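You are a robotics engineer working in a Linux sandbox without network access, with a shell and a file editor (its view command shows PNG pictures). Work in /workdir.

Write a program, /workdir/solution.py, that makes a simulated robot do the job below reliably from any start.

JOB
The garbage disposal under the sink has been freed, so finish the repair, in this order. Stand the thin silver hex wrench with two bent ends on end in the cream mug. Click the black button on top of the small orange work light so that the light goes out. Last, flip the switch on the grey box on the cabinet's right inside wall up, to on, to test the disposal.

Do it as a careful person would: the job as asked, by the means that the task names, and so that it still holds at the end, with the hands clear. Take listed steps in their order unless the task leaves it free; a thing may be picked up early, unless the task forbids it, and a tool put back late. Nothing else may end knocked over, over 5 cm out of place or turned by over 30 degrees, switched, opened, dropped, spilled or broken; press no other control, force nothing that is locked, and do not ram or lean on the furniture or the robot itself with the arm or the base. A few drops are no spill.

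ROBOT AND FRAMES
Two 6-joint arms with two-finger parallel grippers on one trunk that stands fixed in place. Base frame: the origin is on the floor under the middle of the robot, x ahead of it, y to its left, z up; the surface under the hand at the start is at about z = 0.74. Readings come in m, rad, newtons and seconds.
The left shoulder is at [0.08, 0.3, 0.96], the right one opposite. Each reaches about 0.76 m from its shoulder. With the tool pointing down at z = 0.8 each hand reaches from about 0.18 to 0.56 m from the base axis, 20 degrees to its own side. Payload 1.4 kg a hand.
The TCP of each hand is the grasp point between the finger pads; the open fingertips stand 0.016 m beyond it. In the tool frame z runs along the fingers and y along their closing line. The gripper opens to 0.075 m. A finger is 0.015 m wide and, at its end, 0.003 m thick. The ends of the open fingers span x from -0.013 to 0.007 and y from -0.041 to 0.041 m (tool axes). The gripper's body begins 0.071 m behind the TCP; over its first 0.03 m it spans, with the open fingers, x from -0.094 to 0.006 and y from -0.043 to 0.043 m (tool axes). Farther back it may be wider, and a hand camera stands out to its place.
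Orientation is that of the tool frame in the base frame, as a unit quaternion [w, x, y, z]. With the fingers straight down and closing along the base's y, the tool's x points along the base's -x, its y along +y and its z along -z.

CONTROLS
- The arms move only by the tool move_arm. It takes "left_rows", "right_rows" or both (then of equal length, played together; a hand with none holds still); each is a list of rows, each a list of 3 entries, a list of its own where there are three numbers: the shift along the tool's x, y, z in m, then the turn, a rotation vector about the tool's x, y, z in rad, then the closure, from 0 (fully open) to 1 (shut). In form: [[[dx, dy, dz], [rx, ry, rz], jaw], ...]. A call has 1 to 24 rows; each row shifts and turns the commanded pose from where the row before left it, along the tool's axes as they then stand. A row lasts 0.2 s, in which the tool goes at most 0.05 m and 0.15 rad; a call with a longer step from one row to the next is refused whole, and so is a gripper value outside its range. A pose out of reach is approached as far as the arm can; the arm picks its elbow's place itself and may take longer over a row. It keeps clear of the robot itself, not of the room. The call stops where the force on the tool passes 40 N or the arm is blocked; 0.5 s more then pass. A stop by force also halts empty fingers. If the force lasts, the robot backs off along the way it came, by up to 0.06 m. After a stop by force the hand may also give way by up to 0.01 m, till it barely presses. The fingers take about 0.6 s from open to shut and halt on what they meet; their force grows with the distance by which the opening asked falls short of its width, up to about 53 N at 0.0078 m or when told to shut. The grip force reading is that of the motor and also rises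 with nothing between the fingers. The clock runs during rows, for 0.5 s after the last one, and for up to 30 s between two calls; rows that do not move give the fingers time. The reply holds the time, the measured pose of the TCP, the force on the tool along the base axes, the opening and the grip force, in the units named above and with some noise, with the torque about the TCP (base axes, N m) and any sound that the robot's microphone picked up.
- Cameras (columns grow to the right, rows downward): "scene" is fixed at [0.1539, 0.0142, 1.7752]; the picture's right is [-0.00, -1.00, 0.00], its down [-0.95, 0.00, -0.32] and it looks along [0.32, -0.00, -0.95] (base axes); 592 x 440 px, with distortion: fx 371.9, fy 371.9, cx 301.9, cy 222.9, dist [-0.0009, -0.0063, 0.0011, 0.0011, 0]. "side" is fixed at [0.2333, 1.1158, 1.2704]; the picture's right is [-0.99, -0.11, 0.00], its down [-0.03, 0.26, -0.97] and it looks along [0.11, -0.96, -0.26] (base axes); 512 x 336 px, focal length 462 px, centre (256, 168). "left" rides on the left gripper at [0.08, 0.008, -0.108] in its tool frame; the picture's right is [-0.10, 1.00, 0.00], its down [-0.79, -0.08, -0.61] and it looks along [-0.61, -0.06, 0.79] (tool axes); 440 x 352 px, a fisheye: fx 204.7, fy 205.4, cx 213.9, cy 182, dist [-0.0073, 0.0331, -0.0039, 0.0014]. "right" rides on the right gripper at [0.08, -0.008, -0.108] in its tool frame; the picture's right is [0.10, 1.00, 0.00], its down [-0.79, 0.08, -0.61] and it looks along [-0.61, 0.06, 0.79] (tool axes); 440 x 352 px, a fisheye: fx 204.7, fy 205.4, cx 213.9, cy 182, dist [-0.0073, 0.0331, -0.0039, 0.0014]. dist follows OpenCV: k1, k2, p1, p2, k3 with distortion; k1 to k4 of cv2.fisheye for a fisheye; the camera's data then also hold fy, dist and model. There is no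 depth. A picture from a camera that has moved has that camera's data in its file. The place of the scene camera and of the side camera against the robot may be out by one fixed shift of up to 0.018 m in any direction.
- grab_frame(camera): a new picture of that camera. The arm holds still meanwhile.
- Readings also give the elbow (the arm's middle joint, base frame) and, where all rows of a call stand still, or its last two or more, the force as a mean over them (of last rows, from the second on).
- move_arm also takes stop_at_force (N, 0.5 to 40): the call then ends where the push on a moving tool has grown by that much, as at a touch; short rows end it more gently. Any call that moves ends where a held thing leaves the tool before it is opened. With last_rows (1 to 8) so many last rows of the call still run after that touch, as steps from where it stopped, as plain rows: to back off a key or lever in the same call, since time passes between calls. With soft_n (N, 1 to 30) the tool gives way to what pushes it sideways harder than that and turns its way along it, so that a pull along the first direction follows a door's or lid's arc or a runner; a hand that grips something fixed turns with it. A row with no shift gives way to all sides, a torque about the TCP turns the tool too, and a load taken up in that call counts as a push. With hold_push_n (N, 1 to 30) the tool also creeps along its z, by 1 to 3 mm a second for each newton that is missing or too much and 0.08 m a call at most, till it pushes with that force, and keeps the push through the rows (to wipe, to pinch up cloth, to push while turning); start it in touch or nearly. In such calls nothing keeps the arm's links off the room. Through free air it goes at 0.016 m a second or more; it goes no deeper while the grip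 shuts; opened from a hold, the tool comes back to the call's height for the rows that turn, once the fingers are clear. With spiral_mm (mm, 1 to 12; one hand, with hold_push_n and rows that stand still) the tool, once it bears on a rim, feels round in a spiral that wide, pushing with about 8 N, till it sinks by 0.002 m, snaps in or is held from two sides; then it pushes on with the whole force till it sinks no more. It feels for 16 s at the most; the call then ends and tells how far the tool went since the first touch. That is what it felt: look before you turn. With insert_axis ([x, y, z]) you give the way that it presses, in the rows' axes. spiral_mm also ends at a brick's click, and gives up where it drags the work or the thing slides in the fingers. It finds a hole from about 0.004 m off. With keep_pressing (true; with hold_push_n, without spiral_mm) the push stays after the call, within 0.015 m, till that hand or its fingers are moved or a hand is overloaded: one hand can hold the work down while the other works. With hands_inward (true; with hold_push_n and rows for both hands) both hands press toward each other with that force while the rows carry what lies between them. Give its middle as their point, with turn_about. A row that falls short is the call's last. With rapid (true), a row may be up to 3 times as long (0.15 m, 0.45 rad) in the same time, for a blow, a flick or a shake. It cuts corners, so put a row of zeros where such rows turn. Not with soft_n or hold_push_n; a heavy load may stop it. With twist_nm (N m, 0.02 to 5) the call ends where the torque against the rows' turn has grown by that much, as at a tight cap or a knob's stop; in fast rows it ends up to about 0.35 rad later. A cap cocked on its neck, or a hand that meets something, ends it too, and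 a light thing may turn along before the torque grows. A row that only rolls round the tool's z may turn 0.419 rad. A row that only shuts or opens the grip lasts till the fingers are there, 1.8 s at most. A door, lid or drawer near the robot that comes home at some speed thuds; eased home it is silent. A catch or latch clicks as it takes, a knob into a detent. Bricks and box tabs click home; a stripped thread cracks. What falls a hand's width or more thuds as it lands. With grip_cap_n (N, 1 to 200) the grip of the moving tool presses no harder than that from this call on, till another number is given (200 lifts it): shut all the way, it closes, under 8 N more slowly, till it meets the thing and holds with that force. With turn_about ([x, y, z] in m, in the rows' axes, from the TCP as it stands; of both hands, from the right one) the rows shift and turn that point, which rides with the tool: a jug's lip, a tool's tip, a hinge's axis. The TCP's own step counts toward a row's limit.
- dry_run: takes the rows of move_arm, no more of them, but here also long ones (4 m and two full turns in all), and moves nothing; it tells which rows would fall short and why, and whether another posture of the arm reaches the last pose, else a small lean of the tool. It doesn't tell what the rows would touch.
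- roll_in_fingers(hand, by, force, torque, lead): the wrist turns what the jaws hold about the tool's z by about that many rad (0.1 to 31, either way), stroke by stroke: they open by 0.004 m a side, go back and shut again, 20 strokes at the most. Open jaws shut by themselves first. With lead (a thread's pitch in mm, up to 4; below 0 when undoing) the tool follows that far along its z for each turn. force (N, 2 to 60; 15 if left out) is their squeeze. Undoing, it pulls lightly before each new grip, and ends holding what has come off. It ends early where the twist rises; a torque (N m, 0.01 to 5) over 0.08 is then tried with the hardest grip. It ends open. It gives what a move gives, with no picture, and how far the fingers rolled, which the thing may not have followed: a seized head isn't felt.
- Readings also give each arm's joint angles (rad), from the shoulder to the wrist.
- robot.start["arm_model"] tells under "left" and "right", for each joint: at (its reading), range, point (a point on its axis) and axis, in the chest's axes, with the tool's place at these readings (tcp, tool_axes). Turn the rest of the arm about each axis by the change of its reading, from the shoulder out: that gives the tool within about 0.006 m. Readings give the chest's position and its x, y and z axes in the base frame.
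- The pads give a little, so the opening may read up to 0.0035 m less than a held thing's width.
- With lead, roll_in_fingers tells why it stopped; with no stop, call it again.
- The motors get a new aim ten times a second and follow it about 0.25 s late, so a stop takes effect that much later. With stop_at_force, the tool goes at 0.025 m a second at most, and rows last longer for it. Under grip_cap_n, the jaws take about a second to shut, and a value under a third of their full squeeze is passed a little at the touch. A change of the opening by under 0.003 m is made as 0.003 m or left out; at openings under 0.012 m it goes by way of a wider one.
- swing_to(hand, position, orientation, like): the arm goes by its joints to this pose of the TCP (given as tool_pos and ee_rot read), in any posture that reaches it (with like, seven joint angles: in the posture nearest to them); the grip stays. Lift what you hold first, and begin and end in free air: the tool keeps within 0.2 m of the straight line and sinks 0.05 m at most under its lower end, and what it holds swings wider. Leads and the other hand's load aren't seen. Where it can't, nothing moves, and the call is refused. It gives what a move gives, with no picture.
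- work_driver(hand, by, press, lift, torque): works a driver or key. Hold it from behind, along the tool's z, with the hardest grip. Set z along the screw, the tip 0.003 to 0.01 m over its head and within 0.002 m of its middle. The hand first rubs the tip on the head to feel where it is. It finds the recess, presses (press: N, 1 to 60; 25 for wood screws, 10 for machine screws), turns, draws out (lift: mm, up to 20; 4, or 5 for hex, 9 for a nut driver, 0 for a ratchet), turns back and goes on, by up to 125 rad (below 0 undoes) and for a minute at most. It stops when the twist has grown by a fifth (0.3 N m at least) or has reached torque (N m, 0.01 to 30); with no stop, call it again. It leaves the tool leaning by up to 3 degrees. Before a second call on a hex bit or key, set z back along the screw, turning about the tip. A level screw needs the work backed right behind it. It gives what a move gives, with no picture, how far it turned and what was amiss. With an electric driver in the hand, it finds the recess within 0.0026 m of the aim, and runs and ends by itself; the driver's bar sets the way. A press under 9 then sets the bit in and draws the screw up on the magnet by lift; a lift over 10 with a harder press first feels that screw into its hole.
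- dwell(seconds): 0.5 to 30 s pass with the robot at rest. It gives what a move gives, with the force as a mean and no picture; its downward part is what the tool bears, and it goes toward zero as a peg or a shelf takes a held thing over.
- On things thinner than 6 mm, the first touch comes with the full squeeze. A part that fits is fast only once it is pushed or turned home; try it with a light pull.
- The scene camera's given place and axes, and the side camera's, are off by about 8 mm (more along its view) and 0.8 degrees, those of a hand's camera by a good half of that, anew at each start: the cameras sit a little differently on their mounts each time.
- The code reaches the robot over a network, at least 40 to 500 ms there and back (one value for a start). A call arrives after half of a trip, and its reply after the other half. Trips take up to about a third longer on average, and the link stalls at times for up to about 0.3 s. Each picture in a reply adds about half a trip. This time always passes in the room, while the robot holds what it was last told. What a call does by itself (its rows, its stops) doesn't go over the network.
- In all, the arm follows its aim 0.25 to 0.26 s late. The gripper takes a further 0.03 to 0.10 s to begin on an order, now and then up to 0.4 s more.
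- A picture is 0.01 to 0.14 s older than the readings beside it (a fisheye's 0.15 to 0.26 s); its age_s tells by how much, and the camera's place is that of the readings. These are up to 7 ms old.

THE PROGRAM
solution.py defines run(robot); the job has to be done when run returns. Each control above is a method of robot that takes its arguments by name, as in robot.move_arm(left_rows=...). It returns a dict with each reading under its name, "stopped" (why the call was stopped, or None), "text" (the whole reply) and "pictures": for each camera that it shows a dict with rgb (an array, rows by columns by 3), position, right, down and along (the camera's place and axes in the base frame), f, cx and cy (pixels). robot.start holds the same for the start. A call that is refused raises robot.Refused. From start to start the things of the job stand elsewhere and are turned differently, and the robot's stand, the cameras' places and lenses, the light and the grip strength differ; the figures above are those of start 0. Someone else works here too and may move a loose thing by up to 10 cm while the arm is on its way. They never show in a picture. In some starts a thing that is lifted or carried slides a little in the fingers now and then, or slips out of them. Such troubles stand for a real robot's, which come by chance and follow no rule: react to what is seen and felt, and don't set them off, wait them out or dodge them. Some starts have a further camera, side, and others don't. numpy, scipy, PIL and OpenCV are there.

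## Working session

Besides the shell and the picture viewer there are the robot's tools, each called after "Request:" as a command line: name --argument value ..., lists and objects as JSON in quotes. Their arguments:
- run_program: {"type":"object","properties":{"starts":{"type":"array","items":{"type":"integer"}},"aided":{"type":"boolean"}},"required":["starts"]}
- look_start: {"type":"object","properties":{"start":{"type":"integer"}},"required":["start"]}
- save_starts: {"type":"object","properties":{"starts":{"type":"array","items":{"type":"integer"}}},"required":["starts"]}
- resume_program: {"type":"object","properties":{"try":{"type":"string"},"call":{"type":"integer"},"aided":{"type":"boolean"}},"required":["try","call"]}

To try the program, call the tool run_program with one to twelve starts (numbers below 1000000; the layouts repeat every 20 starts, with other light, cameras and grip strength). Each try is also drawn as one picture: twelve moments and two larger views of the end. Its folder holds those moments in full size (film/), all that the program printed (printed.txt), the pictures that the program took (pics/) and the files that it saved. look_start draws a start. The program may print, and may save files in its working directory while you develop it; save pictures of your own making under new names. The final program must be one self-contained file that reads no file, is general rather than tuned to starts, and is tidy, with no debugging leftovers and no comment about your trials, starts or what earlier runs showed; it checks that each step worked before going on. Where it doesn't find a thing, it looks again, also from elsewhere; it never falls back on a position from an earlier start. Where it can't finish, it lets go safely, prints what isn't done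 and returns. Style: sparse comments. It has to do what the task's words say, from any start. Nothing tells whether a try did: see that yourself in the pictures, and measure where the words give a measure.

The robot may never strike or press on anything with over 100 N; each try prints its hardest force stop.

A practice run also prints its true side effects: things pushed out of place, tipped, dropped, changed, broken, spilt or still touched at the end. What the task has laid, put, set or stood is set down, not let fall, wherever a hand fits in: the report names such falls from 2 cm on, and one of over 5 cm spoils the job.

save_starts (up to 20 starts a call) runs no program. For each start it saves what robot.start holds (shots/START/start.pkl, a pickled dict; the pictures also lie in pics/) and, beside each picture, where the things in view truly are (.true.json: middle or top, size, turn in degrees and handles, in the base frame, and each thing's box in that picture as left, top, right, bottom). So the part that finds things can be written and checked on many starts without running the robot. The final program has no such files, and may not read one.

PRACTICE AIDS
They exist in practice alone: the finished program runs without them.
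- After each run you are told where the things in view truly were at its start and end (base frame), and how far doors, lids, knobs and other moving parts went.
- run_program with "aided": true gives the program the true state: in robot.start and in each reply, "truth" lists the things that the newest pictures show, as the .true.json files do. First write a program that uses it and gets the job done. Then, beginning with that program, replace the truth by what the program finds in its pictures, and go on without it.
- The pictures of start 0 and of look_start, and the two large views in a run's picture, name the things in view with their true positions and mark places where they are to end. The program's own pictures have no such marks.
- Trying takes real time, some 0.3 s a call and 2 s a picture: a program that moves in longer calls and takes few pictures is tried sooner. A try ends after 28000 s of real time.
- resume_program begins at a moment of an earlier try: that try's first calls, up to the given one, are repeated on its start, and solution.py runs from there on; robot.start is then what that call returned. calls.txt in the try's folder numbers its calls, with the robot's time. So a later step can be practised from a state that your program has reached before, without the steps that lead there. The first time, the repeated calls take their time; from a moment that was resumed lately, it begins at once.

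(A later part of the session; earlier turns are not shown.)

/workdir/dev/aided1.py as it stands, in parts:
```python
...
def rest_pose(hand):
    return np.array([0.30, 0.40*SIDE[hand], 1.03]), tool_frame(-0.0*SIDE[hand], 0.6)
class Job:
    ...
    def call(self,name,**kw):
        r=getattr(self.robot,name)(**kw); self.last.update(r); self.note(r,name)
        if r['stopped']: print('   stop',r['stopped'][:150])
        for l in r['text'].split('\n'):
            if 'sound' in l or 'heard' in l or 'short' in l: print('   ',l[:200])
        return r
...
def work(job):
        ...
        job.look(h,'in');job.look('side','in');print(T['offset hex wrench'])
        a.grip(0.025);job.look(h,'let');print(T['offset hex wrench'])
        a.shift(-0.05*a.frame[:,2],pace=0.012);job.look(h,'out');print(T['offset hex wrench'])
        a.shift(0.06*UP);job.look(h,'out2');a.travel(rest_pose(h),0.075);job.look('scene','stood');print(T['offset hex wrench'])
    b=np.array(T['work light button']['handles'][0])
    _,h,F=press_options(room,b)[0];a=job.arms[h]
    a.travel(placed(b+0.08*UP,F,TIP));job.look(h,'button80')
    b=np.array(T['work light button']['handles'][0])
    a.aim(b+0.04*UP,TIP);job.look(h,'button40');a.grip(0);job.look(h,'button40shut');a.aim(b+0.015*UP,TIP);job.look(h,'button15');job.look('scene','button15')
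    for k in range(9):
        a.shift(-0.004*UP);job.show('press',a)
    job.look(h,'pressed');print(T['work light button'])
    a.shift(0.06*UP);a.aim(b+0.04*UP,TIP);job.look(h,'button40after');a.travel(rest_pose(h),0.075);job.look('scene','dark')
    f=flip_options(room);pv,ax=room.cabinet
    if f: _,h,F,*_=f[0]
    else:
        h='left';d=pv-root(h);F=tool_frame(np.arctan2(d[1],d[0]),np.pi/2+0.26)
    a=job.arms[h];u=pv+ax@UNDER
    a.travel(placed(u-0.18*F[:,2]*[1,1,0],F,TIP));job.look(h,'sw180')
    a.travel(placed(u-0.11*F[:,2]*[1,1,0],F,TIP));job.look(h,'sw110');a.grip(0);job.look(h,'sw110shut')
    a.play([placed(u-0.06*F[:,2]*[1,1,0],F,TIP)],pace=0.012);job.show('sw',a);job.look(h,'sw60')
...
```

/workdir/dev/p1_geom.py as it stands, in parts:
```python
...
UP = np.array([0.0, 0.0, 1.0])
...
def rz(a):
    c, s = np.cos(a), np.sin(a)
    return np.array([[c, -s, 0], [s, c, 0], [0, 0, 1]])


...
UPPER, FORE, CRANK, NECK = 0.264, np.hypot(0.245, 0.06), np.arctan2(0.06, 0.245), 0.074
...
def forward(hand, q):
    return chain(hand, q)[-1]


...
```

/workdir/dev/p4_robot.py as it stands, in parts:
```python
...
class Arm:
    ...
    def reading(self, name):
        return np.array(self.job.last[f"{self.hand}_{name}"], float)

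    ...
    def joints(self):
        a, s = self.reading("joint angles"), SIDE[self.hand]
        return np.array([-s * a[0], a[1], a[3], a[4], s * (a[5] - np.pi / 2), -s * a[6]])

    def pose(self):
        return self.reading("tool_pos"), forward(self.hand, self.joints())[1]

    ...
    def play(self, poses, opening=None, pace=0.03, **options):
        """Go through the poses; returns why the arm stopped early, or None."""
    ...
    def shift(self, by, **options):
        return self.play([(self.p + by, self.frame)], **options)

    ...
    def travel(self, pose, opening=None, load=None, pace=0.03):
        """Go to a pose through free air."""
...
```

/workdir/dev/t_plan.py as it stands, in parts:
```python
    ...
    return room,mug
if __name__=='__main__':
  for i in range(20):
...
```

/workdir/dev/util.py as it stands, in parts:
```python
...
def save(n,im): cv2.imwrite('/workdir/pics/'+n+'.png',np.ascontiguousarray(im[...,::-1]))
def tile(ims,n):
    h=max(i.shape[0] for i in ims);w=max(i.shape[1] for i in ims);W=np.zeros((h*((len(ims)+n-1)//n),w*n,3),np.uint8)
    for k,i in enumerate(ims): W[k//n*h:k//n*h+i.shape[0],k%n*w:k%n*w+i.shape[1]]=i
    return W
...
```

Request:
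run_program --starts '[0,13]' --aided true

```text
start 0: the program ran to its end; ended at 105 s after 114 calls; force stops 0; side effects: none; picture: runs/005_start0/film.png
truly, at the start (base frame, m): offset hex wrench middle [0.297, 0.125, 0.743], turned -40.0 degrees; mug middle [0.327, -0.141, 0.787], turned 176.0 degrees; work light button middle [0.378, 0.25, 0.825], slid to -0.0 (shut 0.0, open 0.003); disposal switch middle [0.717, -0.039, 1.034], turned to -25.0 degrees (shut -25.0, open 25.0); work light middle [0.378, 0.25, 0.781], turned -90.0 degrees; radish end middle [0.495, -0.27, 0.751], turned 25.0 degrees; radish end middle [0.483, -0.225, 0.75], turned -5.0 degrees; water pump pliers middle [0.493, 0.179, 0.748], turned -82.0 degrees; radish end middle [0.495, -0.18, 0.751], turned -35.0 degrees; adjustable spanner middle [0.42, 0.48, 0.748], turned -90.0 degrees; tongs middle [0.595, -0.276, 0.755], turned -90.0 degrees; flat screwdriver middle [0.593, 0.21, 0.755], turned -96.0 degrees; right cabinet door middle [0.607, -0.328, 1.047], turned to 177.0 degrees (shut 0.0, open 178.0); scrubbing brush middle [0.472, -0.54, 0.782], turned -5.0 degrees; carrot end middle [0.513, -0.067, 0.755], turned -90.0 degrees; scrap bowl middle [0.513, -0.05, 0.774], turned -90.0 degrees
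truly, at the end (base frame, m): offset hex wrench middle [0.365, -0.15, 0.803], turned -50.0 degrees; mug middle [0.329, -0.139, 0.787], turned -178.0 degrees; work light button middle [0.378, 0.25, 0.825], slid to -0.0 (shut 0.0, open 0.003); disposal switch middle [0.717, -0.039, 1.034], turned to -24.9 degrees (shut -25.0, open 25.0); work light middle [0.378, 0.25, 0.781], turned -90.0 degrees; adjustable spanner middle [0.42, 0.48, 0.748], turned -90.0 degrees; right cabinet door middle [0.607, -0.328, 1.047], turned to 177.0 degrees (shut 0.0, open 178.0); scrubbing brush middle [0.472, -0.54, 0.782], turned -5.0 degrees; radish end middle [0.495, -0.27, 0.751], turned 25.0 degrees; radish end middle [0.483, -0.225, 0.75], turned -5.0 degrees; water pump pliers middle [0.493, 0.179, 0.748], turned -82.0 degrees; sponge middle [0.45, 0.655, 0.756]; radish end middle [0.495, -0.18, 0.751], turned -35.0 degrees; tongs middle [0.595, -0.276, 0.755], turned -90.0 degrees; flat screwdriver middle [0.593, 0.21, 0.755], turned -96.0 degrees
truly, parts that move: work light button slides from 0 (shut) to 3 (open) mm: -0 at the start, -0 to 3 on the way, -0 at the end; disposal switch turns from -25 (shut) to 25 (open) degrees: -25 at the start, -25 to -24.9 on the way, -24.9 at the end; right cabinet door turns from 0 (shut) to 178 (open) degrees: 177 at the start, 177 to 177 on the way, 177 at the end; tank temperature dial turns from -70 (shut) to 70 (open) degrees: 0 at the start, 0 to 0 on the way, 0 at the end
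77  0.2507 0.8331] F [0.2 0.1 2. ] open 0.0
press 60.3 at [0.3794 0.2501 0.8332] cmd [0.377  0.2507 0.8291] F [0.5 0.  1.4] open 0.0
press 61.1 at [0.3793 0.2501 0.83  ] cmd [0.377  0.2507 0.8251] F [0.1 0.6 1.9] open 0.0
press 61.9 at [0.3792 0.2499 0.8263] cmd [0.377  0.2507 0.8211] F [0.1 0.1 4.3] open 0.0
    heard: click
press 62.7 at [0.3793 0.2504 0.8252] cmd [0.377  0.2507 0.8171] F [0.5 0.7 4.9] open 0.0
press 63.4 at [0.3794 0.2504 0.8239] cmd [0.377  0.2507 0.8131] F [-1.1 -0.5  5.9] open 0.0
press 64.2 at [0.3794 0.2502 0.8237] cmd [0.377  0.2507 0.8091] F [-0.2 -0.4  7.9] open 0.0
press 65.0 at [0.3794 0.25   0.8234] cmd [0.377  0.2507 0.8051] F [ 0.5  0.3 11.2] open 0.0
press 65.8 at [0.3794 0.2499 0.823 ] cmd [0.377  0.2507 0.8011] F [ 0.6  0.7 15.2] open 0.0
{'name': 'work light button', 'centre': [0.378, 0.25, 0.822], 'handles': [[0.378, 0.25, 0.824]], 'moves': 'slides', 'axis': [0.0, 0.0, -1.0], 'now': 0.003, 'shut_open': [0.0, 0.003]}
sw 82.4 at [ 0.6602 -0.016   1.0193] cmd [ 0.6633 -0.0155  1.012 ] F [-2.5  0.6 -0.5] open 0.0
sw 83.7 at [ 0.6856 -0.0245  1.0125] cmd [ 0.6883 -0.0248  1.0047] F [-10.3   4.6   2.9] open 0.0
sw 86.2 at [ 0.7167 -0.0389  1.0127] cmd [ 0.7186 -0.0396  1.0036] F [-9.5  6.   1.5] open 0.0
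[-0.497   1.068   1.169  -0.962   0.0802  0.026 ]
lift 87.1 at [ 0.7179 -0.0394  1.011 ] cmd [ 0.7186 -0.0396  1.0136] F [-2.5  1.1 -1. ] open 0.0
lift 87.9 at [ 0.718  -0.0399  1.0067] cmd [ 0.7186 -0.0396  1.0236] F [ 3.1 -3.6 -3.8] open 0.0
lift 88.7 at [ 0.7185 -0.0398  1.0191] cmd [ 0.7186 -0.0396  1.0336] F [-0.3 -0.8 -2.1] open 0.0
lift 89.5 at [ 0.7186 -0.0403  1.0249] cmd [ 0.7186 -0.0396  1.0436] F [ 3.2 -2.1 -4. ] open 0.0
lift 90.3 at [ 0.7188 -0.04    1.0249] cmd [ 0.7186 -0.0396  1.0536] F [-3.5  2.4 -3.6] open 0.0
lift 91.2 at [ 0.7192 -0.0405  1.0242] cmd [ 0.7186 -0.0396  1.0636] F [-8.2  3.9 -4.8] open 0.0
lift 92.0 at [ 0.719  -0.0406  1.0238] cmd [ 0.7186 -0.0396  1.0736] F [-16.3   7.9  -4.4] open 0.0
lift 92.8 at [ 0.7187 -0.0407  1.024 ] cmd [ 0.7186 -0.0396  1.0836] F [-5.6  2.8 -6.1] open 0.0
lift 93.5 at [ 0.7193 -0.0397  1.0238] cmd [ 0.7186 -0.0396  1.0936] F [-16.4   8.5  -7. ] open 0.0
lift 94.4 at [ 0.719  -0.0397  1.0236] cmd [ 0.7186 -0.0396  1.1036] F [-20.9  11.4  -7. ] open 0.0
{'name': 'disposal switch', 'centre': [0.717, -0.039, 1.034], 'handles': [[0.711, -0.039, 1.031]], 'moves': 'turns', 'axis': [0.0, 1.0, 0.0], 'pivot': [0.73, -0.039, 1.04], 'now': -25.0, 'shut_open': [-25.0, 25.0]}

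start 13: the program ran to its end; ended at 99 s after 113 calls; force stops 5, the hardest at 40 N; side effects: none; picture: runs/005_start13/film.png
truly, at the start (base frame, m): offset hex wrench middle [0.328, -0.045, 0.743], turned -39.0 degrees; mug middle [0.377, -0.28, 0.787], turned -65.0 degrees; work light button middle [0.475, 0.15, 0.825], slid to -0.0 (shut 0.0, open 0.003); disposal switch middle [0.817, -0.139, 1.034], turned to -25.0 degrees (shut -25.0, open 25.0); adjustable spanner middle [0.52, 0.38, 0.748], turned -90.0 degrees; work light middle [0.475, 0.15, 0.781], turned -90.0 degrees; radish end middle [0.58, -0.325, 0.75], turned -5.0 degrees; radish end middle [0.592, -0.28, 0.751], turned -35.0 degrees; radish end middle [0.592, -0.37, 0.751], turned 25.0 degrees; carrot end middle [0.61, -0.167, 0.755], turned -90.0 degrees; scrap bowl middle [0.61, -0.15, 0.774], turned -90.0 degrees; carrot end middle [0.595, -0.141, 0.755], turned -10.0 degrees; carrot end middle [0.625, -0.142, 0.755], turned -50.0 degrees; water pump pliers middle [0.59, 0.079, 0.748], turned -82.0 degrees; sponge middle [0.55, 0.555, 0.756]; tongs middle [0.692, -0.376, 0.755], turned -90.0 degrees
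truly, at the end (base frame, m): offset hex wrench middle [0.373, -0.277, 0.801], turned -19.0 degrees; mug middle [0.366, -0.285, 0.787], turned -64.0 degrees; work light button middle [0.475, 0.15, 0.825], slid to -0.0 (shut 0.0, open 0.003); disposal switch middle [0.817, -0.139, 1.034], turned to -24.6 degrees (shut -25.0, open 25.0); scrap bowl middle [0.61, -0.15, 0.774], turned -90.0 degrees; carrot end middle [0.625, -0.142, 0.755], turned -50.0 degrees; carrot end middle [0.61, -0.167, 0.755], turned -90.0 degrees; carrot end middle [0.595, -0.141, 0.755], turned -10.0 degrees; right cabinet door middle [0.707, -0.428, 1.047], turned to 177.0 degrees (shut 0.0, open 178.0); adjustable spanner middle [0.52, 0.38, 0.748], turned -90.0 degrees; flat screwdriver middle [0.69, 0.11, 0.755], turned -96.0 degrees; water pump pliers middle [0.59, 0.079, 0.748], turned -82.0 degrees; tongs middle [0.692, -0.376, 0.755], turned -90.0 degrees; radish end middle [0.58, -0.325, 0.75], turned -5.0 degrees; work light middle [0.475, 0.15, 0.781], turned -90.0 degrees; sponge middle [0.55, 0.555, 0.756]
truly, parts that move: work light button slides from 0 (shut) to 3 (open) mm: -0 at the start, -0 to 3 on the way, -0 at the end; disposal switch turns from -25 (shut) to 25 (open) degrees: -25 at the start, -25 to -24.5 on the way, -24.6 at the end; right cabinet door turns from 0 (shut) to 178 (open) degrees: 177 at the start, 177 to 177 on the way, 177 at the end
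ow': 0.003, 'shut_open': [0.0, 0.003]}
sw 80.3 at [ 0.7554 -0.131   1.0214] cmd [ 0.7589 -0.131   1.012 ] F [-11.3  -3.7   3.2] open 0.0
sw 81.6 at [ 0.7812 -0.1343  1.0124] cmd [ 0.7861 -0.1343  1.0026] F [-9.4 -3.6  1.4] open 0.0
sw 84.1 at [ 0.8161 -0.1395  1.0127] cmd [ 0.8194 -0.14    1.0087] F [-15.9  -4.3   1.3] open 0.0
[ 0.318   1.375   0.55   -0.667  -0.4402 -0.138 ]
lift 85.0 at [ 0.8165 -0.1395  1.0148] cmd [ 0.8194 -0.14    1.0187] F [-7.2 -1.2 -0.6] open 0.0
lift 85.8 at [ 0.8165 -0.1393  1.0365] cmd [ 0.8194 -0.14    1.0287] F [-15.   -4.8   1.4] open 0.0
lift 86.5 at [ 0.8171 -0.1386  1.0341] cmd [ 0.8194 -0.14    1.0387] F [-14.   -4.4   0. ] open 0.0
lift 87.4 at [ 0.818  -0.1378  1.0446] cmd [ 0.8194 -0.14    1.0487] F [-10.2  -3.4   0.5] open 0.0
   stop stopped in row 1 (right hand): the force on the tool passed its limit at 40 N (the readings are from after the stop); the commanded pose is now the me
lift 88.4 at [ 0.8202 -0.1369  1.0099] cmd [ 0.8194 -0.14    1.0114] F [ 7.9  2.7 -2.1] open 0.0
lift 89.2 at [ 0.8193 -0.1373  1.0302] cmd [ 0.8194 -0.14    1.0214] F [-0.9 -0.7 -0.6] open 0.0
   stop stopped in row 1 (right hand): the force on the tool passed its limit at 40 N (the readings are from after the stop); the commanded pose is now the me
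lift 90.1 at [ 0.8197 -0.1368  1.0073] cmd [ 0.8194 -0.14    1.0094] F [ 4.4  1.5 -0.9] open 0.0
   stop stopped in row 1 (right hand): the force on the tool passed its limit at 40 N (the readings are from after the stop); the commanded pose is now the me
lift 91.2 at [ 0.8193 -0.1367  0.9789] cmd [ 0.8194 -0.14    0.9821] F [-4.  -1.3 -3.4] open 0.0
   stop stopped in row 1 (right hand): the force on the tool passed its limit at 40 N (the readings are from after the stop); the commanded pose is now the me
lift 92.2 at [ 0.8177 -0.1375  0.9546] cmd [ 0.8194 -0.14    0.9588] F [ 8.6  3.4 -2.2] open 0.0
   stop stopped in row 1 (right hand): the force on the tool passed its limit at 40 N (the readings are from after the stop); the commanded pose is now the me
lift 93.2 at [ 0.8154 -0.1376  0.9285] cmd [ 0.8194 -0.14    0.9336] F [-9.  -3.4 -2.9] open 0.0
{'name': 'disposal switch', 'centre': [0.817, -0.139, 1.034], 'handles': [[0.811, -0.139, 1.031]], 'moves': 'turns', 'axis': [0.0, 1.0, 0.0], 'pivot': [0.83, -0.139, 1.04], 'now': -24.6, 'shut_open': [-25.0, 25.0]}
    right hand out of reach, approached as far as the arm can: row 3 (row 3: the arm is stretched; short by 0.008 m and 0.087 rad)
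```

```bash
cd /workdir/dev; head -32 ../runs/005_start0/printed.txt | cut -c1-230; echo; head -32 ../runs/005_start13/printed.txt | cut -c1-230; grep -m1 'passed its limit' ../runs/005_start13/printed.txt
cat > vlog.py <<'E'
import sys
from util import *
def load(run): return pickle.load(open(f'/workdir/runs/{run}/log.pkl','rb'))
if __name__=='__main__':
    L=load(sys.argv[1]);pat=sys.argv[2];ims=[]
    import re
    for e in L:
        if re.search(pat,e['tag']+':'+e['cam']):
            im=cv2.resize(e['pic']['rgb'],(440,352)) if e['cam'] in('scene','side') else e['pic']['rgb'].copy()
            cv2.putText(im,e['tag'],(5,15),0,0.5,(255,255,0));ims.append(im)
    save('o',tile(ims,4))
E
python3 vlog.py 005_start0 '(rest|pick|grip|lift|over|half|in|let|out).*:(left|right)|in:side'
```

```text
rest 3.5 at [0.307  0.3999 1.0153] cmd [0.3074 0.4    1.0157] F [ 2.9 -0.4  3.6] open 0.075
rest 6.8 at [ 0.3082 -0.3991  1.0159] cmd [ 0.3074 -0.4     1.0157] F [1.7 0.5 0.9] open 0.075
(np.float64(3.1948136376570244), 'left', np.float64(2.4783675378319483), np.float64(0.20943951023931956))
hover 12.8 at [0.321  0.1052 0.7823] cmd [0.3207 0.1081 0.7783] F [0.1 0.4 1. ] open 0.075
down 14.9 at [0.3213 0.1055 0.7537] cmd [0.3207 0.1081 0.7493] F [-1.4  0.6  2.3] open 0.0306
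down 15.8 at [0.3218 0.1052 0.7496] cmd [0.3207 0.1081 0.7453] F [-1.9  2.5  2. ] open 0.0306
down 16.5 at [0.3221 0.1042 0.7457] cmd [0.3207 0.1081 0.7413] F [ 0.9 -1.8  0.3] open 0.0306
down 17.3 at [0.3225 0.1049 0.7448] cmd [0.3207 0.1081 0.7373] F [-1.5  1.2  2.9] open 0.0304
down 18.1 at [0.3224 0.1049 0.7446] cmd [0.3207 0.1081 0.7333] F [-3.1  1.9  5.9] open 0.0304
down 18.9 at [0.3227 0.1047 0.7444] cmd [0.3207 0.1081 0.7293] F [-3.3  1.1  7.2] open 0.0304
shut 20.0 at [0.3244 0.1064 0.744 ] cmd [0.3207 0.1081 0.7293] F [-1.7  1.9  6.9] open 0.006
lifted 21.9 at [0.3191 0.1108 0.7829] cmd [0.3207 0.1081 0.7893] F [ 1.2 -1.4 -3.1] open 0.006
{'name': 'offset hex wrench', 'centre': [0.296, 0.135, 0.781], 'size': [0.117, 0.056, 0.006], 'yaw': -37.0, 'tilt': 1, 'foot_top_z': [0.777, 0.786]}
stand -0.8726646259971648 1.1613568165555772
{'name': 'offset hex wrench', 'centre': [0.357, -0.145, 0.895], 'size': [0.117, 0.056, 0.006], 'yaw': -55.0, 'tilt': 76, 'foot_top_z': [0.837, 0.953]}
in 39.4 at [ 0.3468 -0.1447  0.762 ] cmd [ 0.3469 -0.1439  0.7576] F [-0.4 -0.4  2.3] open 0.006
down 40.2 at [ 0.348  -0.147   0.7617] cmd [ 0.3469 -0.1439  0.7536] F [-0.1  0.1  2.7] open 0.0057
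down 41.0 at [ 0.3494 -0.1491  0.7613] cmd [ 0.3469 -0.1439  0.7496] F [-0.6  0.1  2. ] open 0.0057
down 41.8 at [ 0.3509 -0.1515  0.761 ] cmd [ 0.3469 -0.1439  0.7456] F [-1.6 -0.9  4.1] open 0.0057
{'name': 'offset hex wrench', 'centre': [0.36, -0.151, 0.804], 'size': [0.117, 0.056, 0.006], 'yaw': -53.0, 'tilt': 77, 'foot_top_z': [0.746, 0.862]}
{'name': 'offset hex wrench', 'centre': [0.363, -0.155, 0.803], 'size': [0.117, 0.056, 0.006], 'yaw': -55.0, 'tilt': 72, 'foot_top_z': [0.746, 0.86]}
{'name': 'offset hex wrench', 'centre': [0.365, -0.15, 0.803], 'size': [0.117, 0.056, 0.006], 'yaw': -50.0, 'tilt': 73, 'foot_top_z': [0.746, 0.86]}
{'name': 'offset hex wrench', 'centre': [0.365, -0.15, 0.803], 'size': [0.117, 0.056, 0.006], 'yaw': -50.0, 'tilt': 73, 'foot_top_z': [0.746, 0.86]}
press 59.5 at [0.3793 0.2501 0.8375] cmd [0.377  0.2507 0.8331] F [0.2 0.1 2. ] open 0.0
press 60.3 at [0.3794 0.2501 0.8332] cmd [0.377  0.2507 0.8291] F [0.5 0.  1.4] open 0.0
press 61.1 at [0.3793 0.2501 0.83  ] cmd [0.377  0.2507 0.8251] F [0.1 0.6 1.9] open 0.0
press 61.9 at [0.3792 0.2499 0.8263] cmd [0.377  0.2507 0.8211] F [0.1 0.1 4.3] open 0.0
    heard: click
press 62.7 at [0.3793 0.2504 0.8252] cmd [0.377  0.2507 0.8171] F [0.5 0.7 4.9] open 0.0
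press 63.4 at [0.3794 0.2504 0.8239] cmd [0.377  0.2507 0.8131] F [-1.1 -0.5  5.9] open 0.0
press 64.2 at [0.3794 0.2502 0.8237] cmd [0.377  0.2507 0.8091] F [-0.2 -0.4  7.9] open 0.0
press 65.0 at [0.3794 0.25   0.8234] cmd [0.377  0.2507 0.8051] F [ 0.5  0.3 11.2] open 0.0

rest 3.4 at [0.3075 0.4008 1.0152] cmd [0.3074 0.4    1.0157] F [ 0.7 -1.1 -0.9] open 0.0749
rest 6.8 at [ 0.308  -0.3998  1.0166] cmd [ 0.3074 -0.4     1.0157] F [1.6 0.6 0.1] open 0.0749
(np.float64(3.15646547783446), 'right', np.float64(2.4958208303518914), np.float64(0.3141592653589793))
hover 12.9 at [ 0.3535 -0.0648  0.7824] cmd [ 0.3508 -0.0655  0.7774] F [0.3 0.2 1.7] open 0.0749
down 15.0 at [ 0.353  -0.0646  0.7528] cmd [ 0.3508 -0.0655  0.7484] F [-0.7 -0.6  1.1] open 0.03
down 15.8 at [ 0.3532 -0.0643  0.7492] cmd [ 0.3508 -0.0655  0.7444] F [-1.1 -1.5  2.6] open 0.03
down 16.5 at [ 0.3535 -0.0646  0.7489] cmd [ 0.3508 -0.0655  0.7404] F [-2.2 -1.2  3.8] open 0.03
down 17.3 at [ 0.3535 -0.0642  0.7485] cmd [ 0.3508 -0.0655  0.7364] F [-1.2 -2.   4.8] open 0.03
down 18.0 at [ 0.3537 -0.0639  0.7482] cmd [ 0.3508 -0.0655  0.7324] F [-3.  -2.7  6.2] open 0.03
down 18.8 at [ 0.354  -0.0637  0.7481] cmd [ 0.3508 -0.0655  0.7284] F [-2.7 -3.3  8.8] open 0.03
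shut 19.9 at [ 0.357  -0.0598  0.7477] cmd [ 0.3508 -0.0655  0.7284] F [-0.5 -1.5  7.7] open 0.0059
lifted 21.7 at [ 0.3475 -0.0662  0.7817] cmd [ 0.3508 -0.0655  0.7884] F [ 3.9  1.3 -3.7] open 0.0059
{'name': 'offset hex wrench', 'centre': [0.317, -0.053, 0.775], 'size': [0.117, 0.056, 0.006], 'yaw': -32.0, 'tilt': 2, 'foot_top_z': [0.771, 0.779]}
stand -0.5235987755982988 1.0566370614359173
{'name': 'offset hex wrench', 'centre': [0.378, -0.277, 0.898], 'size': [0.117, 0.056, 0.006], 'yaw': 0.0, 'tilt': 78, 'foot_top_z': [0.838, 0.959]}
in 39.2 at [ 0.3687 -0.2637  0.7645] cmd [ 0.3613 -0.2705  0.7576] F [-0.4  1.   3.1] open 0.0051
down 40.0 at [ 0.3683 -0.2641  0.7598] cmd [ 0.3613 -0.2705  0.7536] F [0.4 1.  2.1] open 0.0051
down 40.7 at [ 0.3683 -0.2641  0.7559] cmd [ 0.3613 -0.2705  0.7496] F [-0.9  2.3  3.2] open 0.0051
down 41.5 at [ 0.3715 -0.2654  0.7545] cmd [ 0.3613 -0.2705  0.7456] F [-1.4  0.3  5.3] open 0.0051
{'name': 'offset hex wrench', 'centre': [0.373, -0.275, 0.801], 'size': [0.117, 0.056, 0.006], 'yaw': -16.0, 'tilt': 73, 'foot_top_z': [0.739, 0.864]}
{'name': 'offset hex wrench', 'centre': [0.374, -0.277, 0.801], 'size': [0.117, 0.056, 0.006], 'yaw': -19.0, 'tilt': 66, 'foot_top_z': [0.746, 0.856]}
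{'name': 'offset hex wrench', 'centre': [0.373, -0.277, 0.801], 'size': [0.117, 0.056, 0.006], 'yaw': -19.0, 'tilt': 67, 'foot_top_z': [0.746, 0.856]}
{'name': 'offset hex wrench', 'centre': [0.373, -0.277, 0.801], 'size': [0.117, 0.056, 0.006], 'yaw': -19.0, 'tilt': 67, 'foot_top_z': [0.746, 0.856]}
press 57.5 at [0.4751 0.1499 0.8384] cmd [0.4738 0.1488 0.8325] F [0.8 0.2 1.9] open 0.0
press 58.2 at [0.4748 0.1498 0.8346] cmd [0.4738 0.1488 0.8285] F [0.  0.7 1.4] open 0.0
press 59.0 at [0.4749 0.1495 0.8308] cmd [0.4738 0.1488 0.8245] F [-3.2  1.3  1.5] open 0.0
press 59.8 at [0.4757 0.1494 0.8276] cmd [0.4738 0.1488 0.8205] F [ 2.4 -0.6  2.2] open 0.0
    heard: click
press 60.5 at [0.4758 0.1498 0.8259] cmd [0.4738 0.1488 0.8165] F [1.4 0.3 4.4] open 0.0
press 61.3 at [0.4756 0.1491 0.825 ] cmd [0.4738 0.1488 0.8125] F [1.2 0.8 3.8] open 0.0
press 62.0 at [0.4758 0.1493 0.8246] cmd [0.4738 0.1488 0.8085] F [ 1.6 -0.5  8.3] open 0.0
press 62.8 at [0.4759 0.1492 0.8244] cmd [0.4738 0.1488 0.8045] F [ 3.1 -0.5 10. ] open 0.0
   stop stopped in row 1 (right hand): the force on the tool passed its limit at 40 N (the readings are from after the stop); the commanded pose is now the me
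```

View /workdir/pics/o.png

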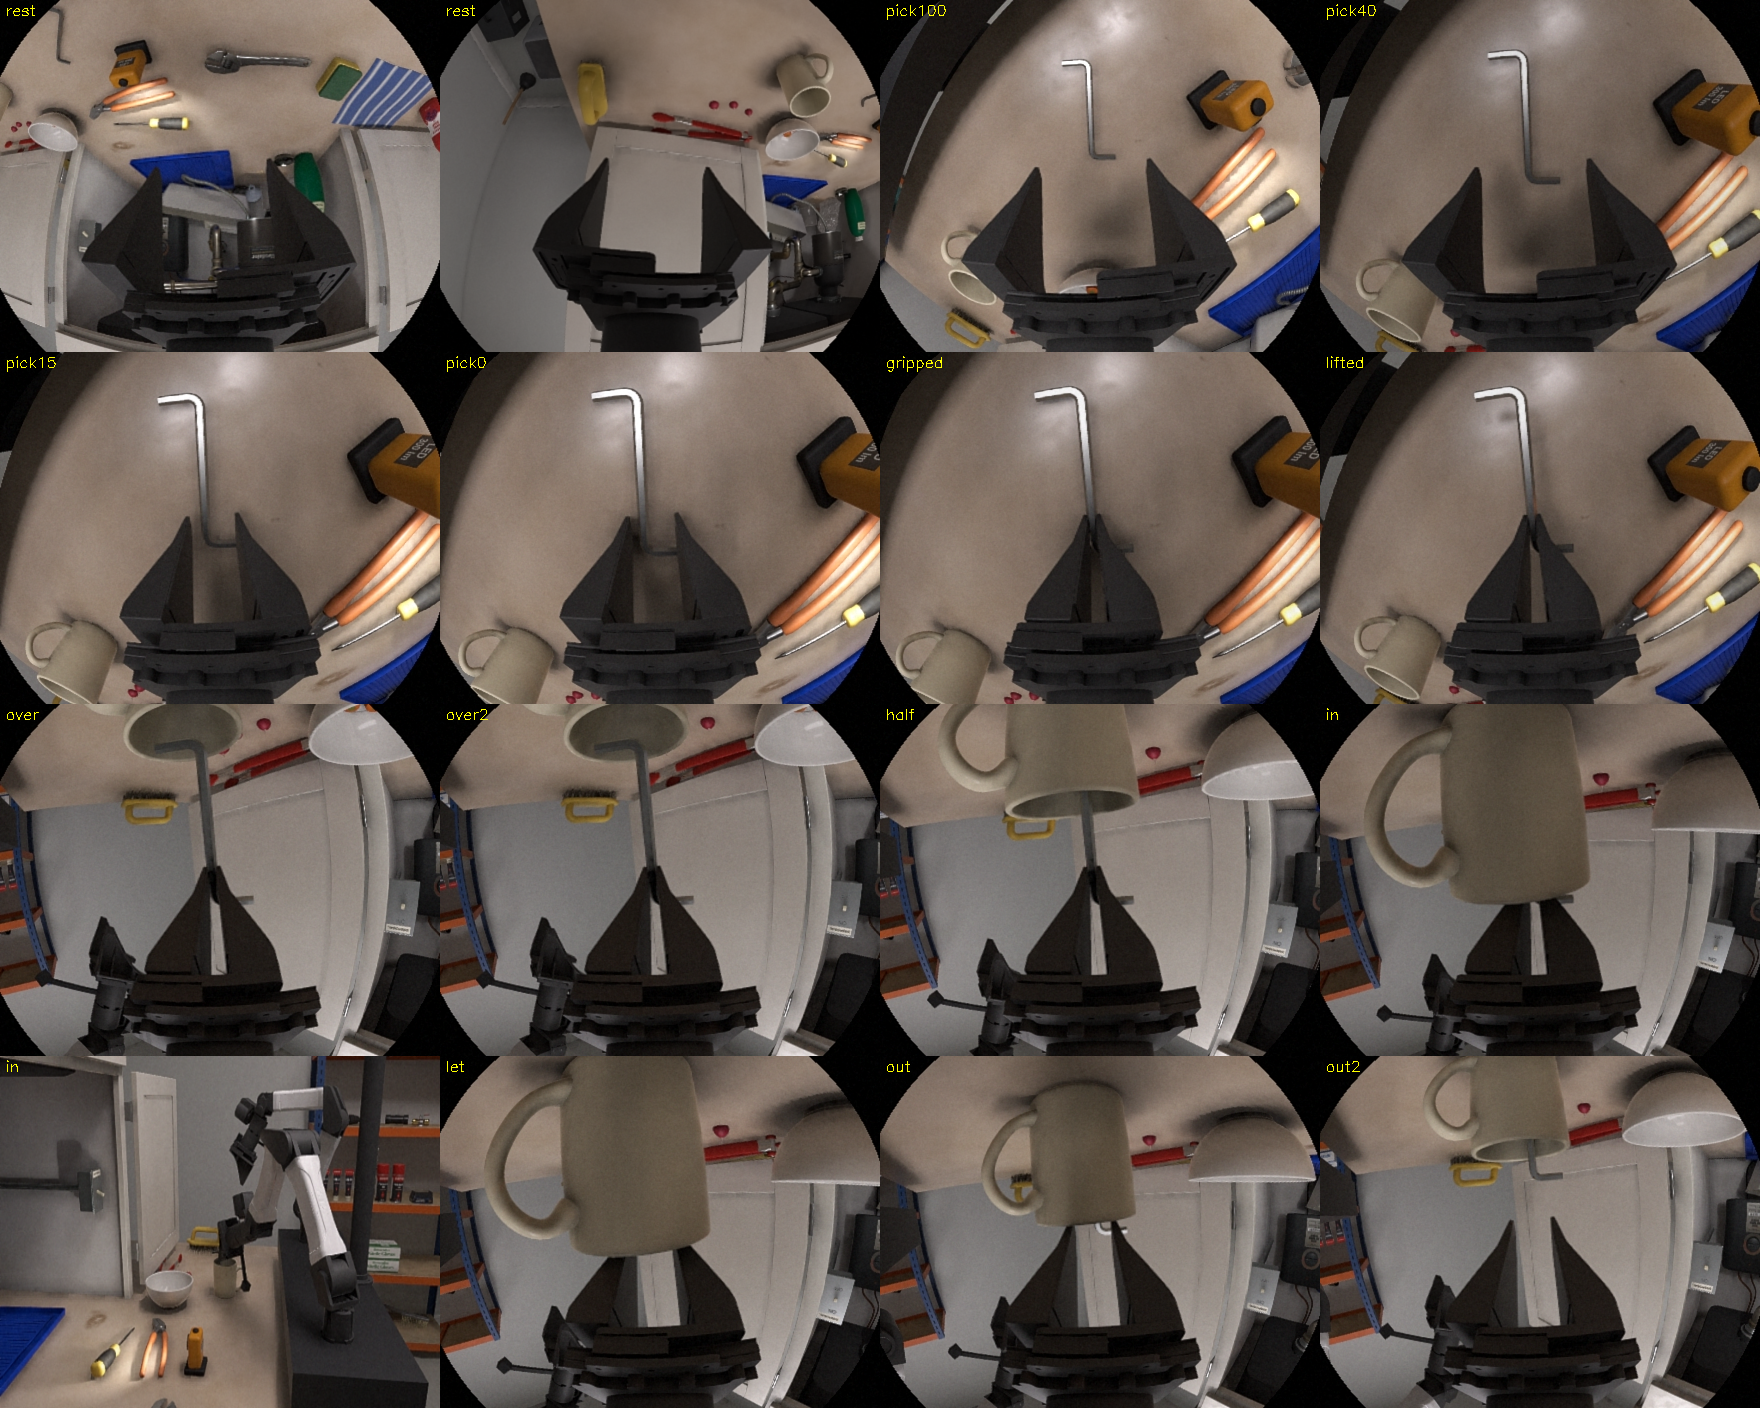

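```bash
cd /workdir/dev; grep -m1 -o 'passed its limit.*' ../runs/005_start13/printed.txt; python3 - <<'E'
from vlog import *
ims=[]
for run in ('005_start0','005_start13'):
    L={(e['tag'],e['cam']):e for e in load(run)}
    for tag in ['button40','button15','pressed','button40after','sw180','sw110','sw35','swup']:
        for c in('left','right'):
            if (tag,c) in L:
                im=L[tag,c]['pic']['rgb'].copy();cv2.putText(im,tag,(5,15),0,0.5,(255,255,0));ims.append(im)
save('o',tile(ims,4))
E
```

```text
passed its limit at 40 N (the readings are from after the stop); the commanded pose is now the me
```

View /workdir/pics/o.png

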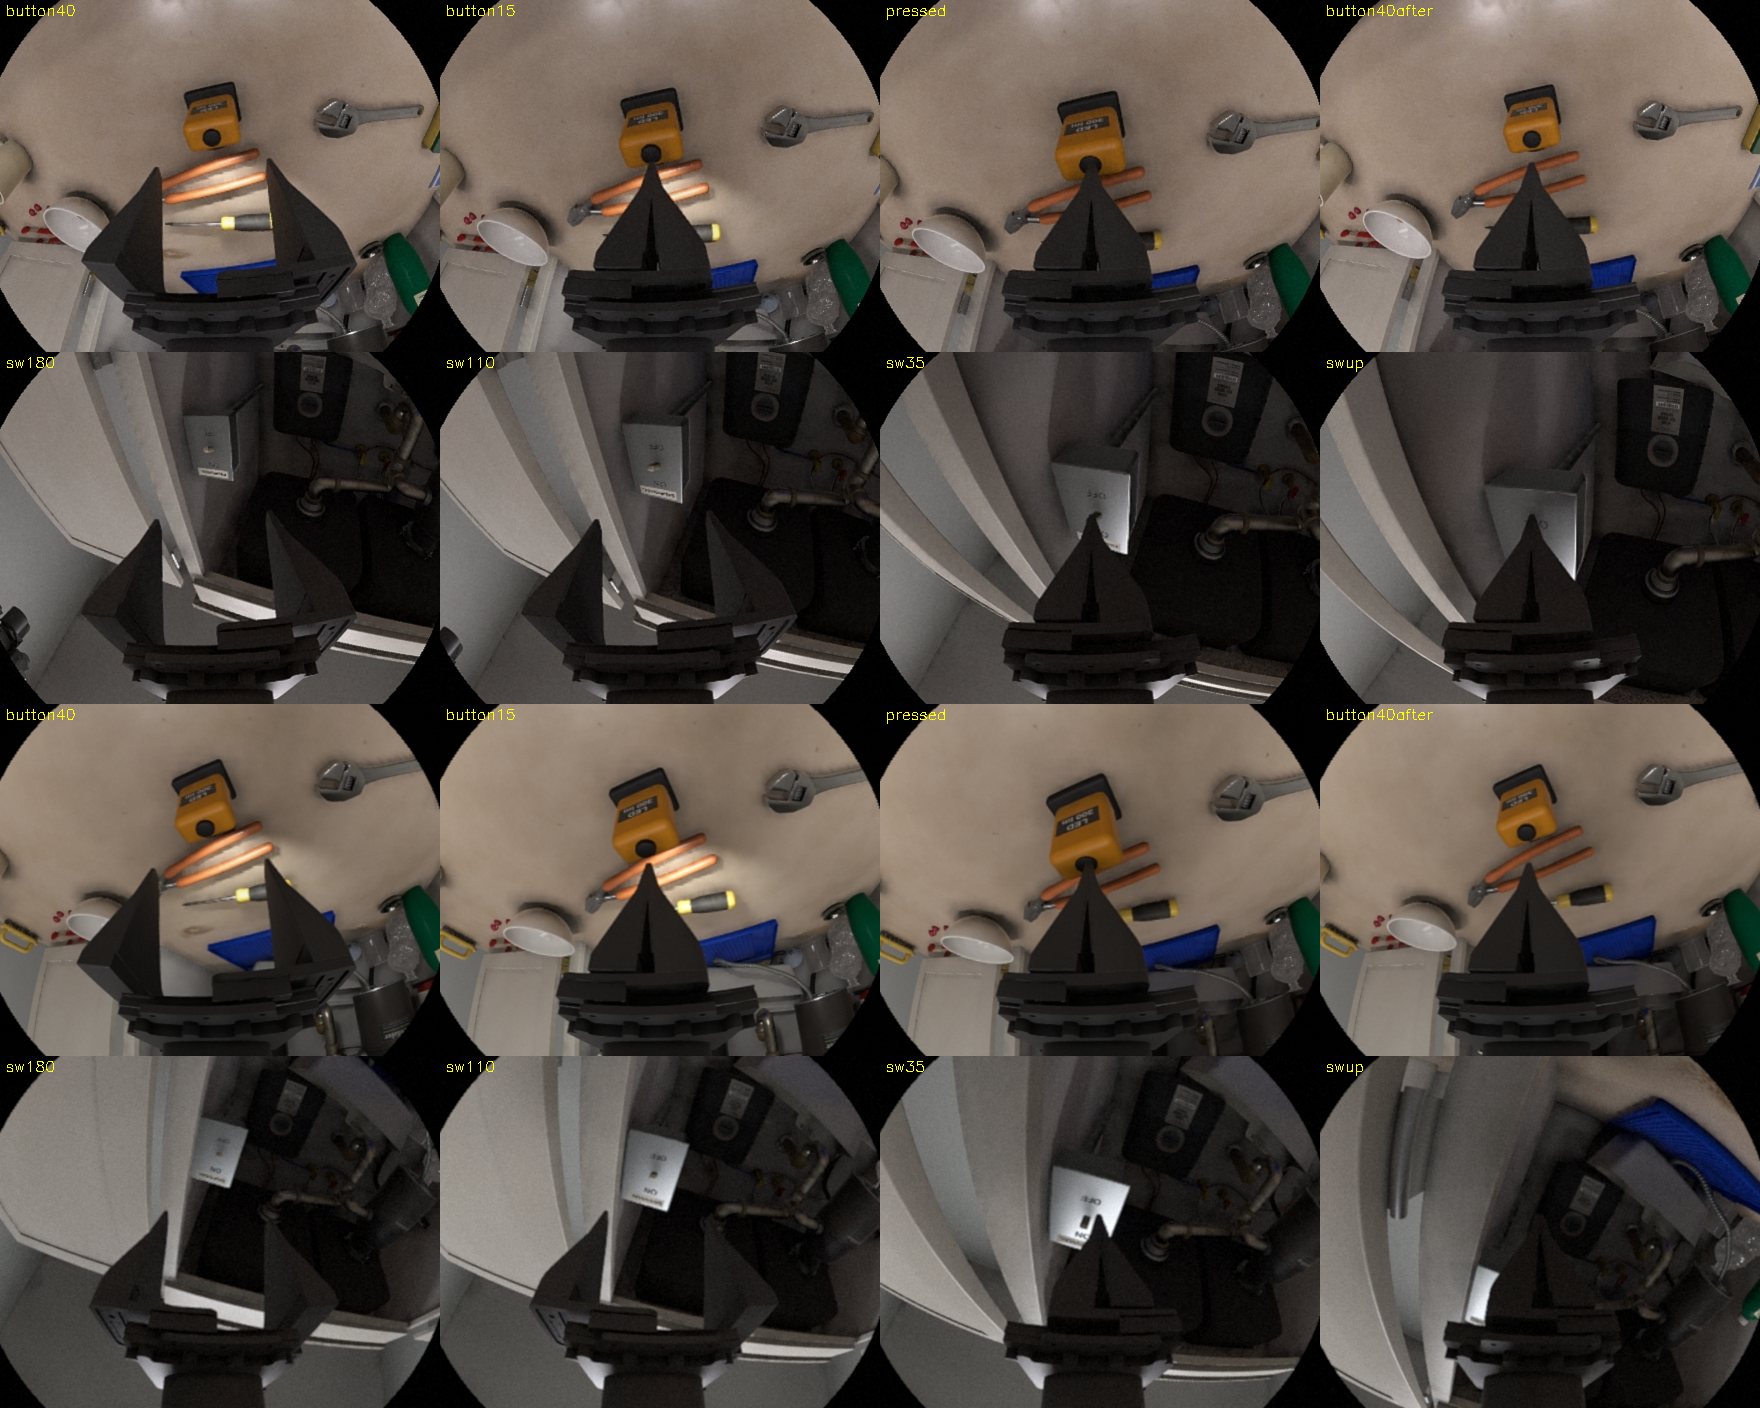

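```bash
cd /workdir/dev; python3 - <<'E'
from vlog import *
ims=[]
for run in ('005_start0','005_start13'):
    L={(e['tag'],e['cam']):e for e in load(run)}
    for tag,c in [('sw0','side'),('swup','side'),('sw110','h'),('sw60','h')]:
        if c=='h': c='left' if (tag,'left') in L else 'right'
        e=L[tag,c];cam=Cam(e['pic']);pv=np.array(e['T']['disposal switch']['pivot']);u=np.int32(cam.pix(pv));r=55
        im=big(cam,4,0.6);cv2.circle(im,np.int32((cam.pix(pv)+.5)*4),3,(255,0,0),-1)
        im=im[(u[1]-r)*4:(u[1]+r)*4,(u[0]-r)*4:(u[0]+r)*4].copy();cv2.putText(im,tag,(5,15),0,0.5,(255,255,0));ims.append(im)
save('o',tile(ims,4))
E
grep -n grab ../runs/005_start0/calls.txt | tail -14; tail -3 ../runs/005_start0/calls.txt
```

```text
79:79 67.9 s grab_frame
81:81 70.2 s grab_frame
84:84 77.8 s grab_frame
86:86 79.5 s grab_frame
88:88 80.8 s grab_frame
90:90 82.4 s grab_frame
92:92 83.8 s grab_frame
95:95 86.2 s grab_frame
96:96 86.3 s grab_frame
107:107 94.4 s grab_frame
108:108 94.5 s grab_frame
110:110 97.2 s grab_frame
112:112 98.9 s grab_frame
114:114 104.5 s grab_frame
112 98.9 s grab_frame
113 104.4 s move_arm
114 104.5 s grab_frame
```

View /workdir/pics/o.png

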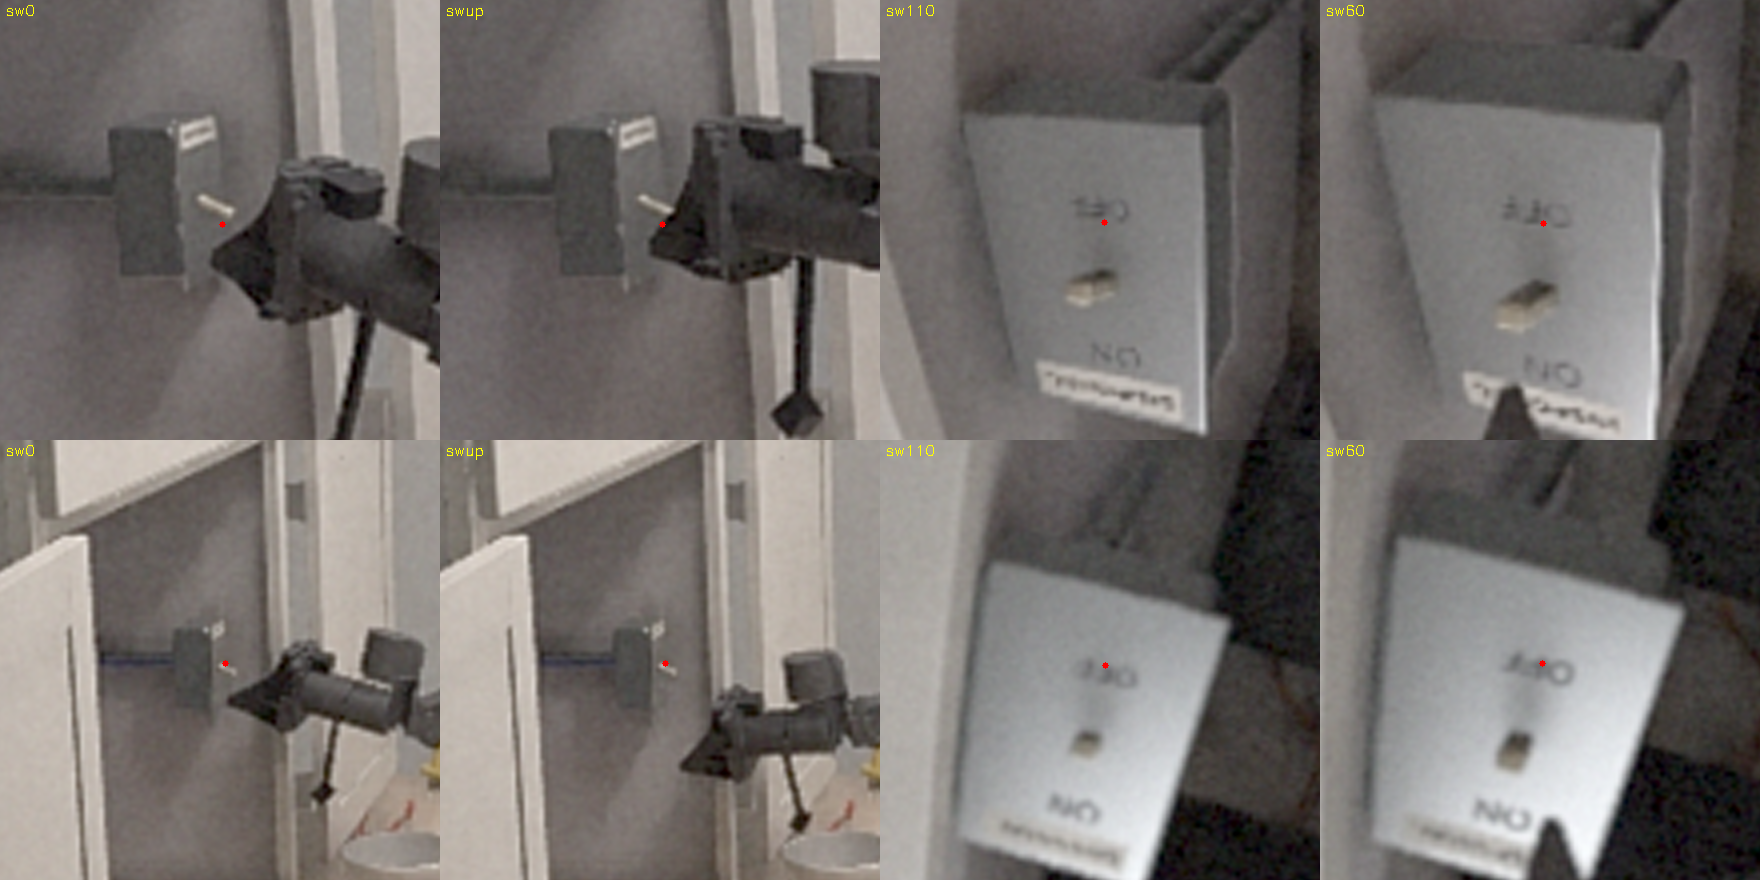

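```bash
cd /workdir/dev; sed -n '1,/^def work/p' aided1.py | sed 's/r\[.stopped.\]\[:150\]/r["stopped"]/' > aidlib.py; cat > e1.py <<'E'
    T=job.T;room=job.room
    t=T['disposal switch'];room.cabinet=np.array(t['pivot']),rz(np.arctan2(-t['axis'][0],t['axis'][1]))
    h='left';a=job.arms[h]
    a.shift(0.08*UP);a.travel(rest_pose(h))
    def Q(bend,el=0.1,sw=0.0):
        lift=np.pi/2-el-np.arctan2(FORE*np.sin(bend),UPPER+FORE*np.cos(bend))
        q=np.array([sw,lift,bend+CRANK,0,0,0]);q[3]=-0.28-(q[1]+q[2]-np.pi/2);return q
    def sync(q):
        p,F=forward(h,q);x,y,z,w=Rotation.from_matrix(F).as_quat()
        job.call('swing_to',hand=h,position=p.tolist(),orientation=[w,x,y,z]);a.p,a.frame=p,F
    def go(q0,q1,n,tag):
        s=a.play([forward(h,q0+(q1-q0)*t) for t in np.arange(1,n+1)/n],0.02)
        print(tag,'dq',q1-a.joints(),'F',a.reading('wrist_force'),'T',a.reading('ft_torque'))
        job.log.append(dict(qc=q1,q=a.joints(),F=a.reading('wrist_force'),T=a.reading('ft_torque')))
        if s:
            a.p,a.frame=a.pose()
            print('  q',a.joints());sync(Q(0.8));go(Q(0.8),q1,20,'again') if tag!='again' else None
    a.travel(forward(h,Q(1.2)));q=Q(0.9);sync(q)
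    for b in (0.6,0.45,0.35,0.28,0.2,0.12,0.05):
        print('bend',b);go(q,Q(b),8,'ext');q=Q(b)
        go(q,Q(b,0.12),2,'up');go(Q(b,0.12),Q(b,0.16),2,'up');go(Q(b,0.16),q,4,'down')
    go(q,Q(0.6),12,'back')
E
cat p1_geom.py p3_plan.py p4_robot.py aidlib.py e1.py > ../solution.py
```

```text
(no output)
```

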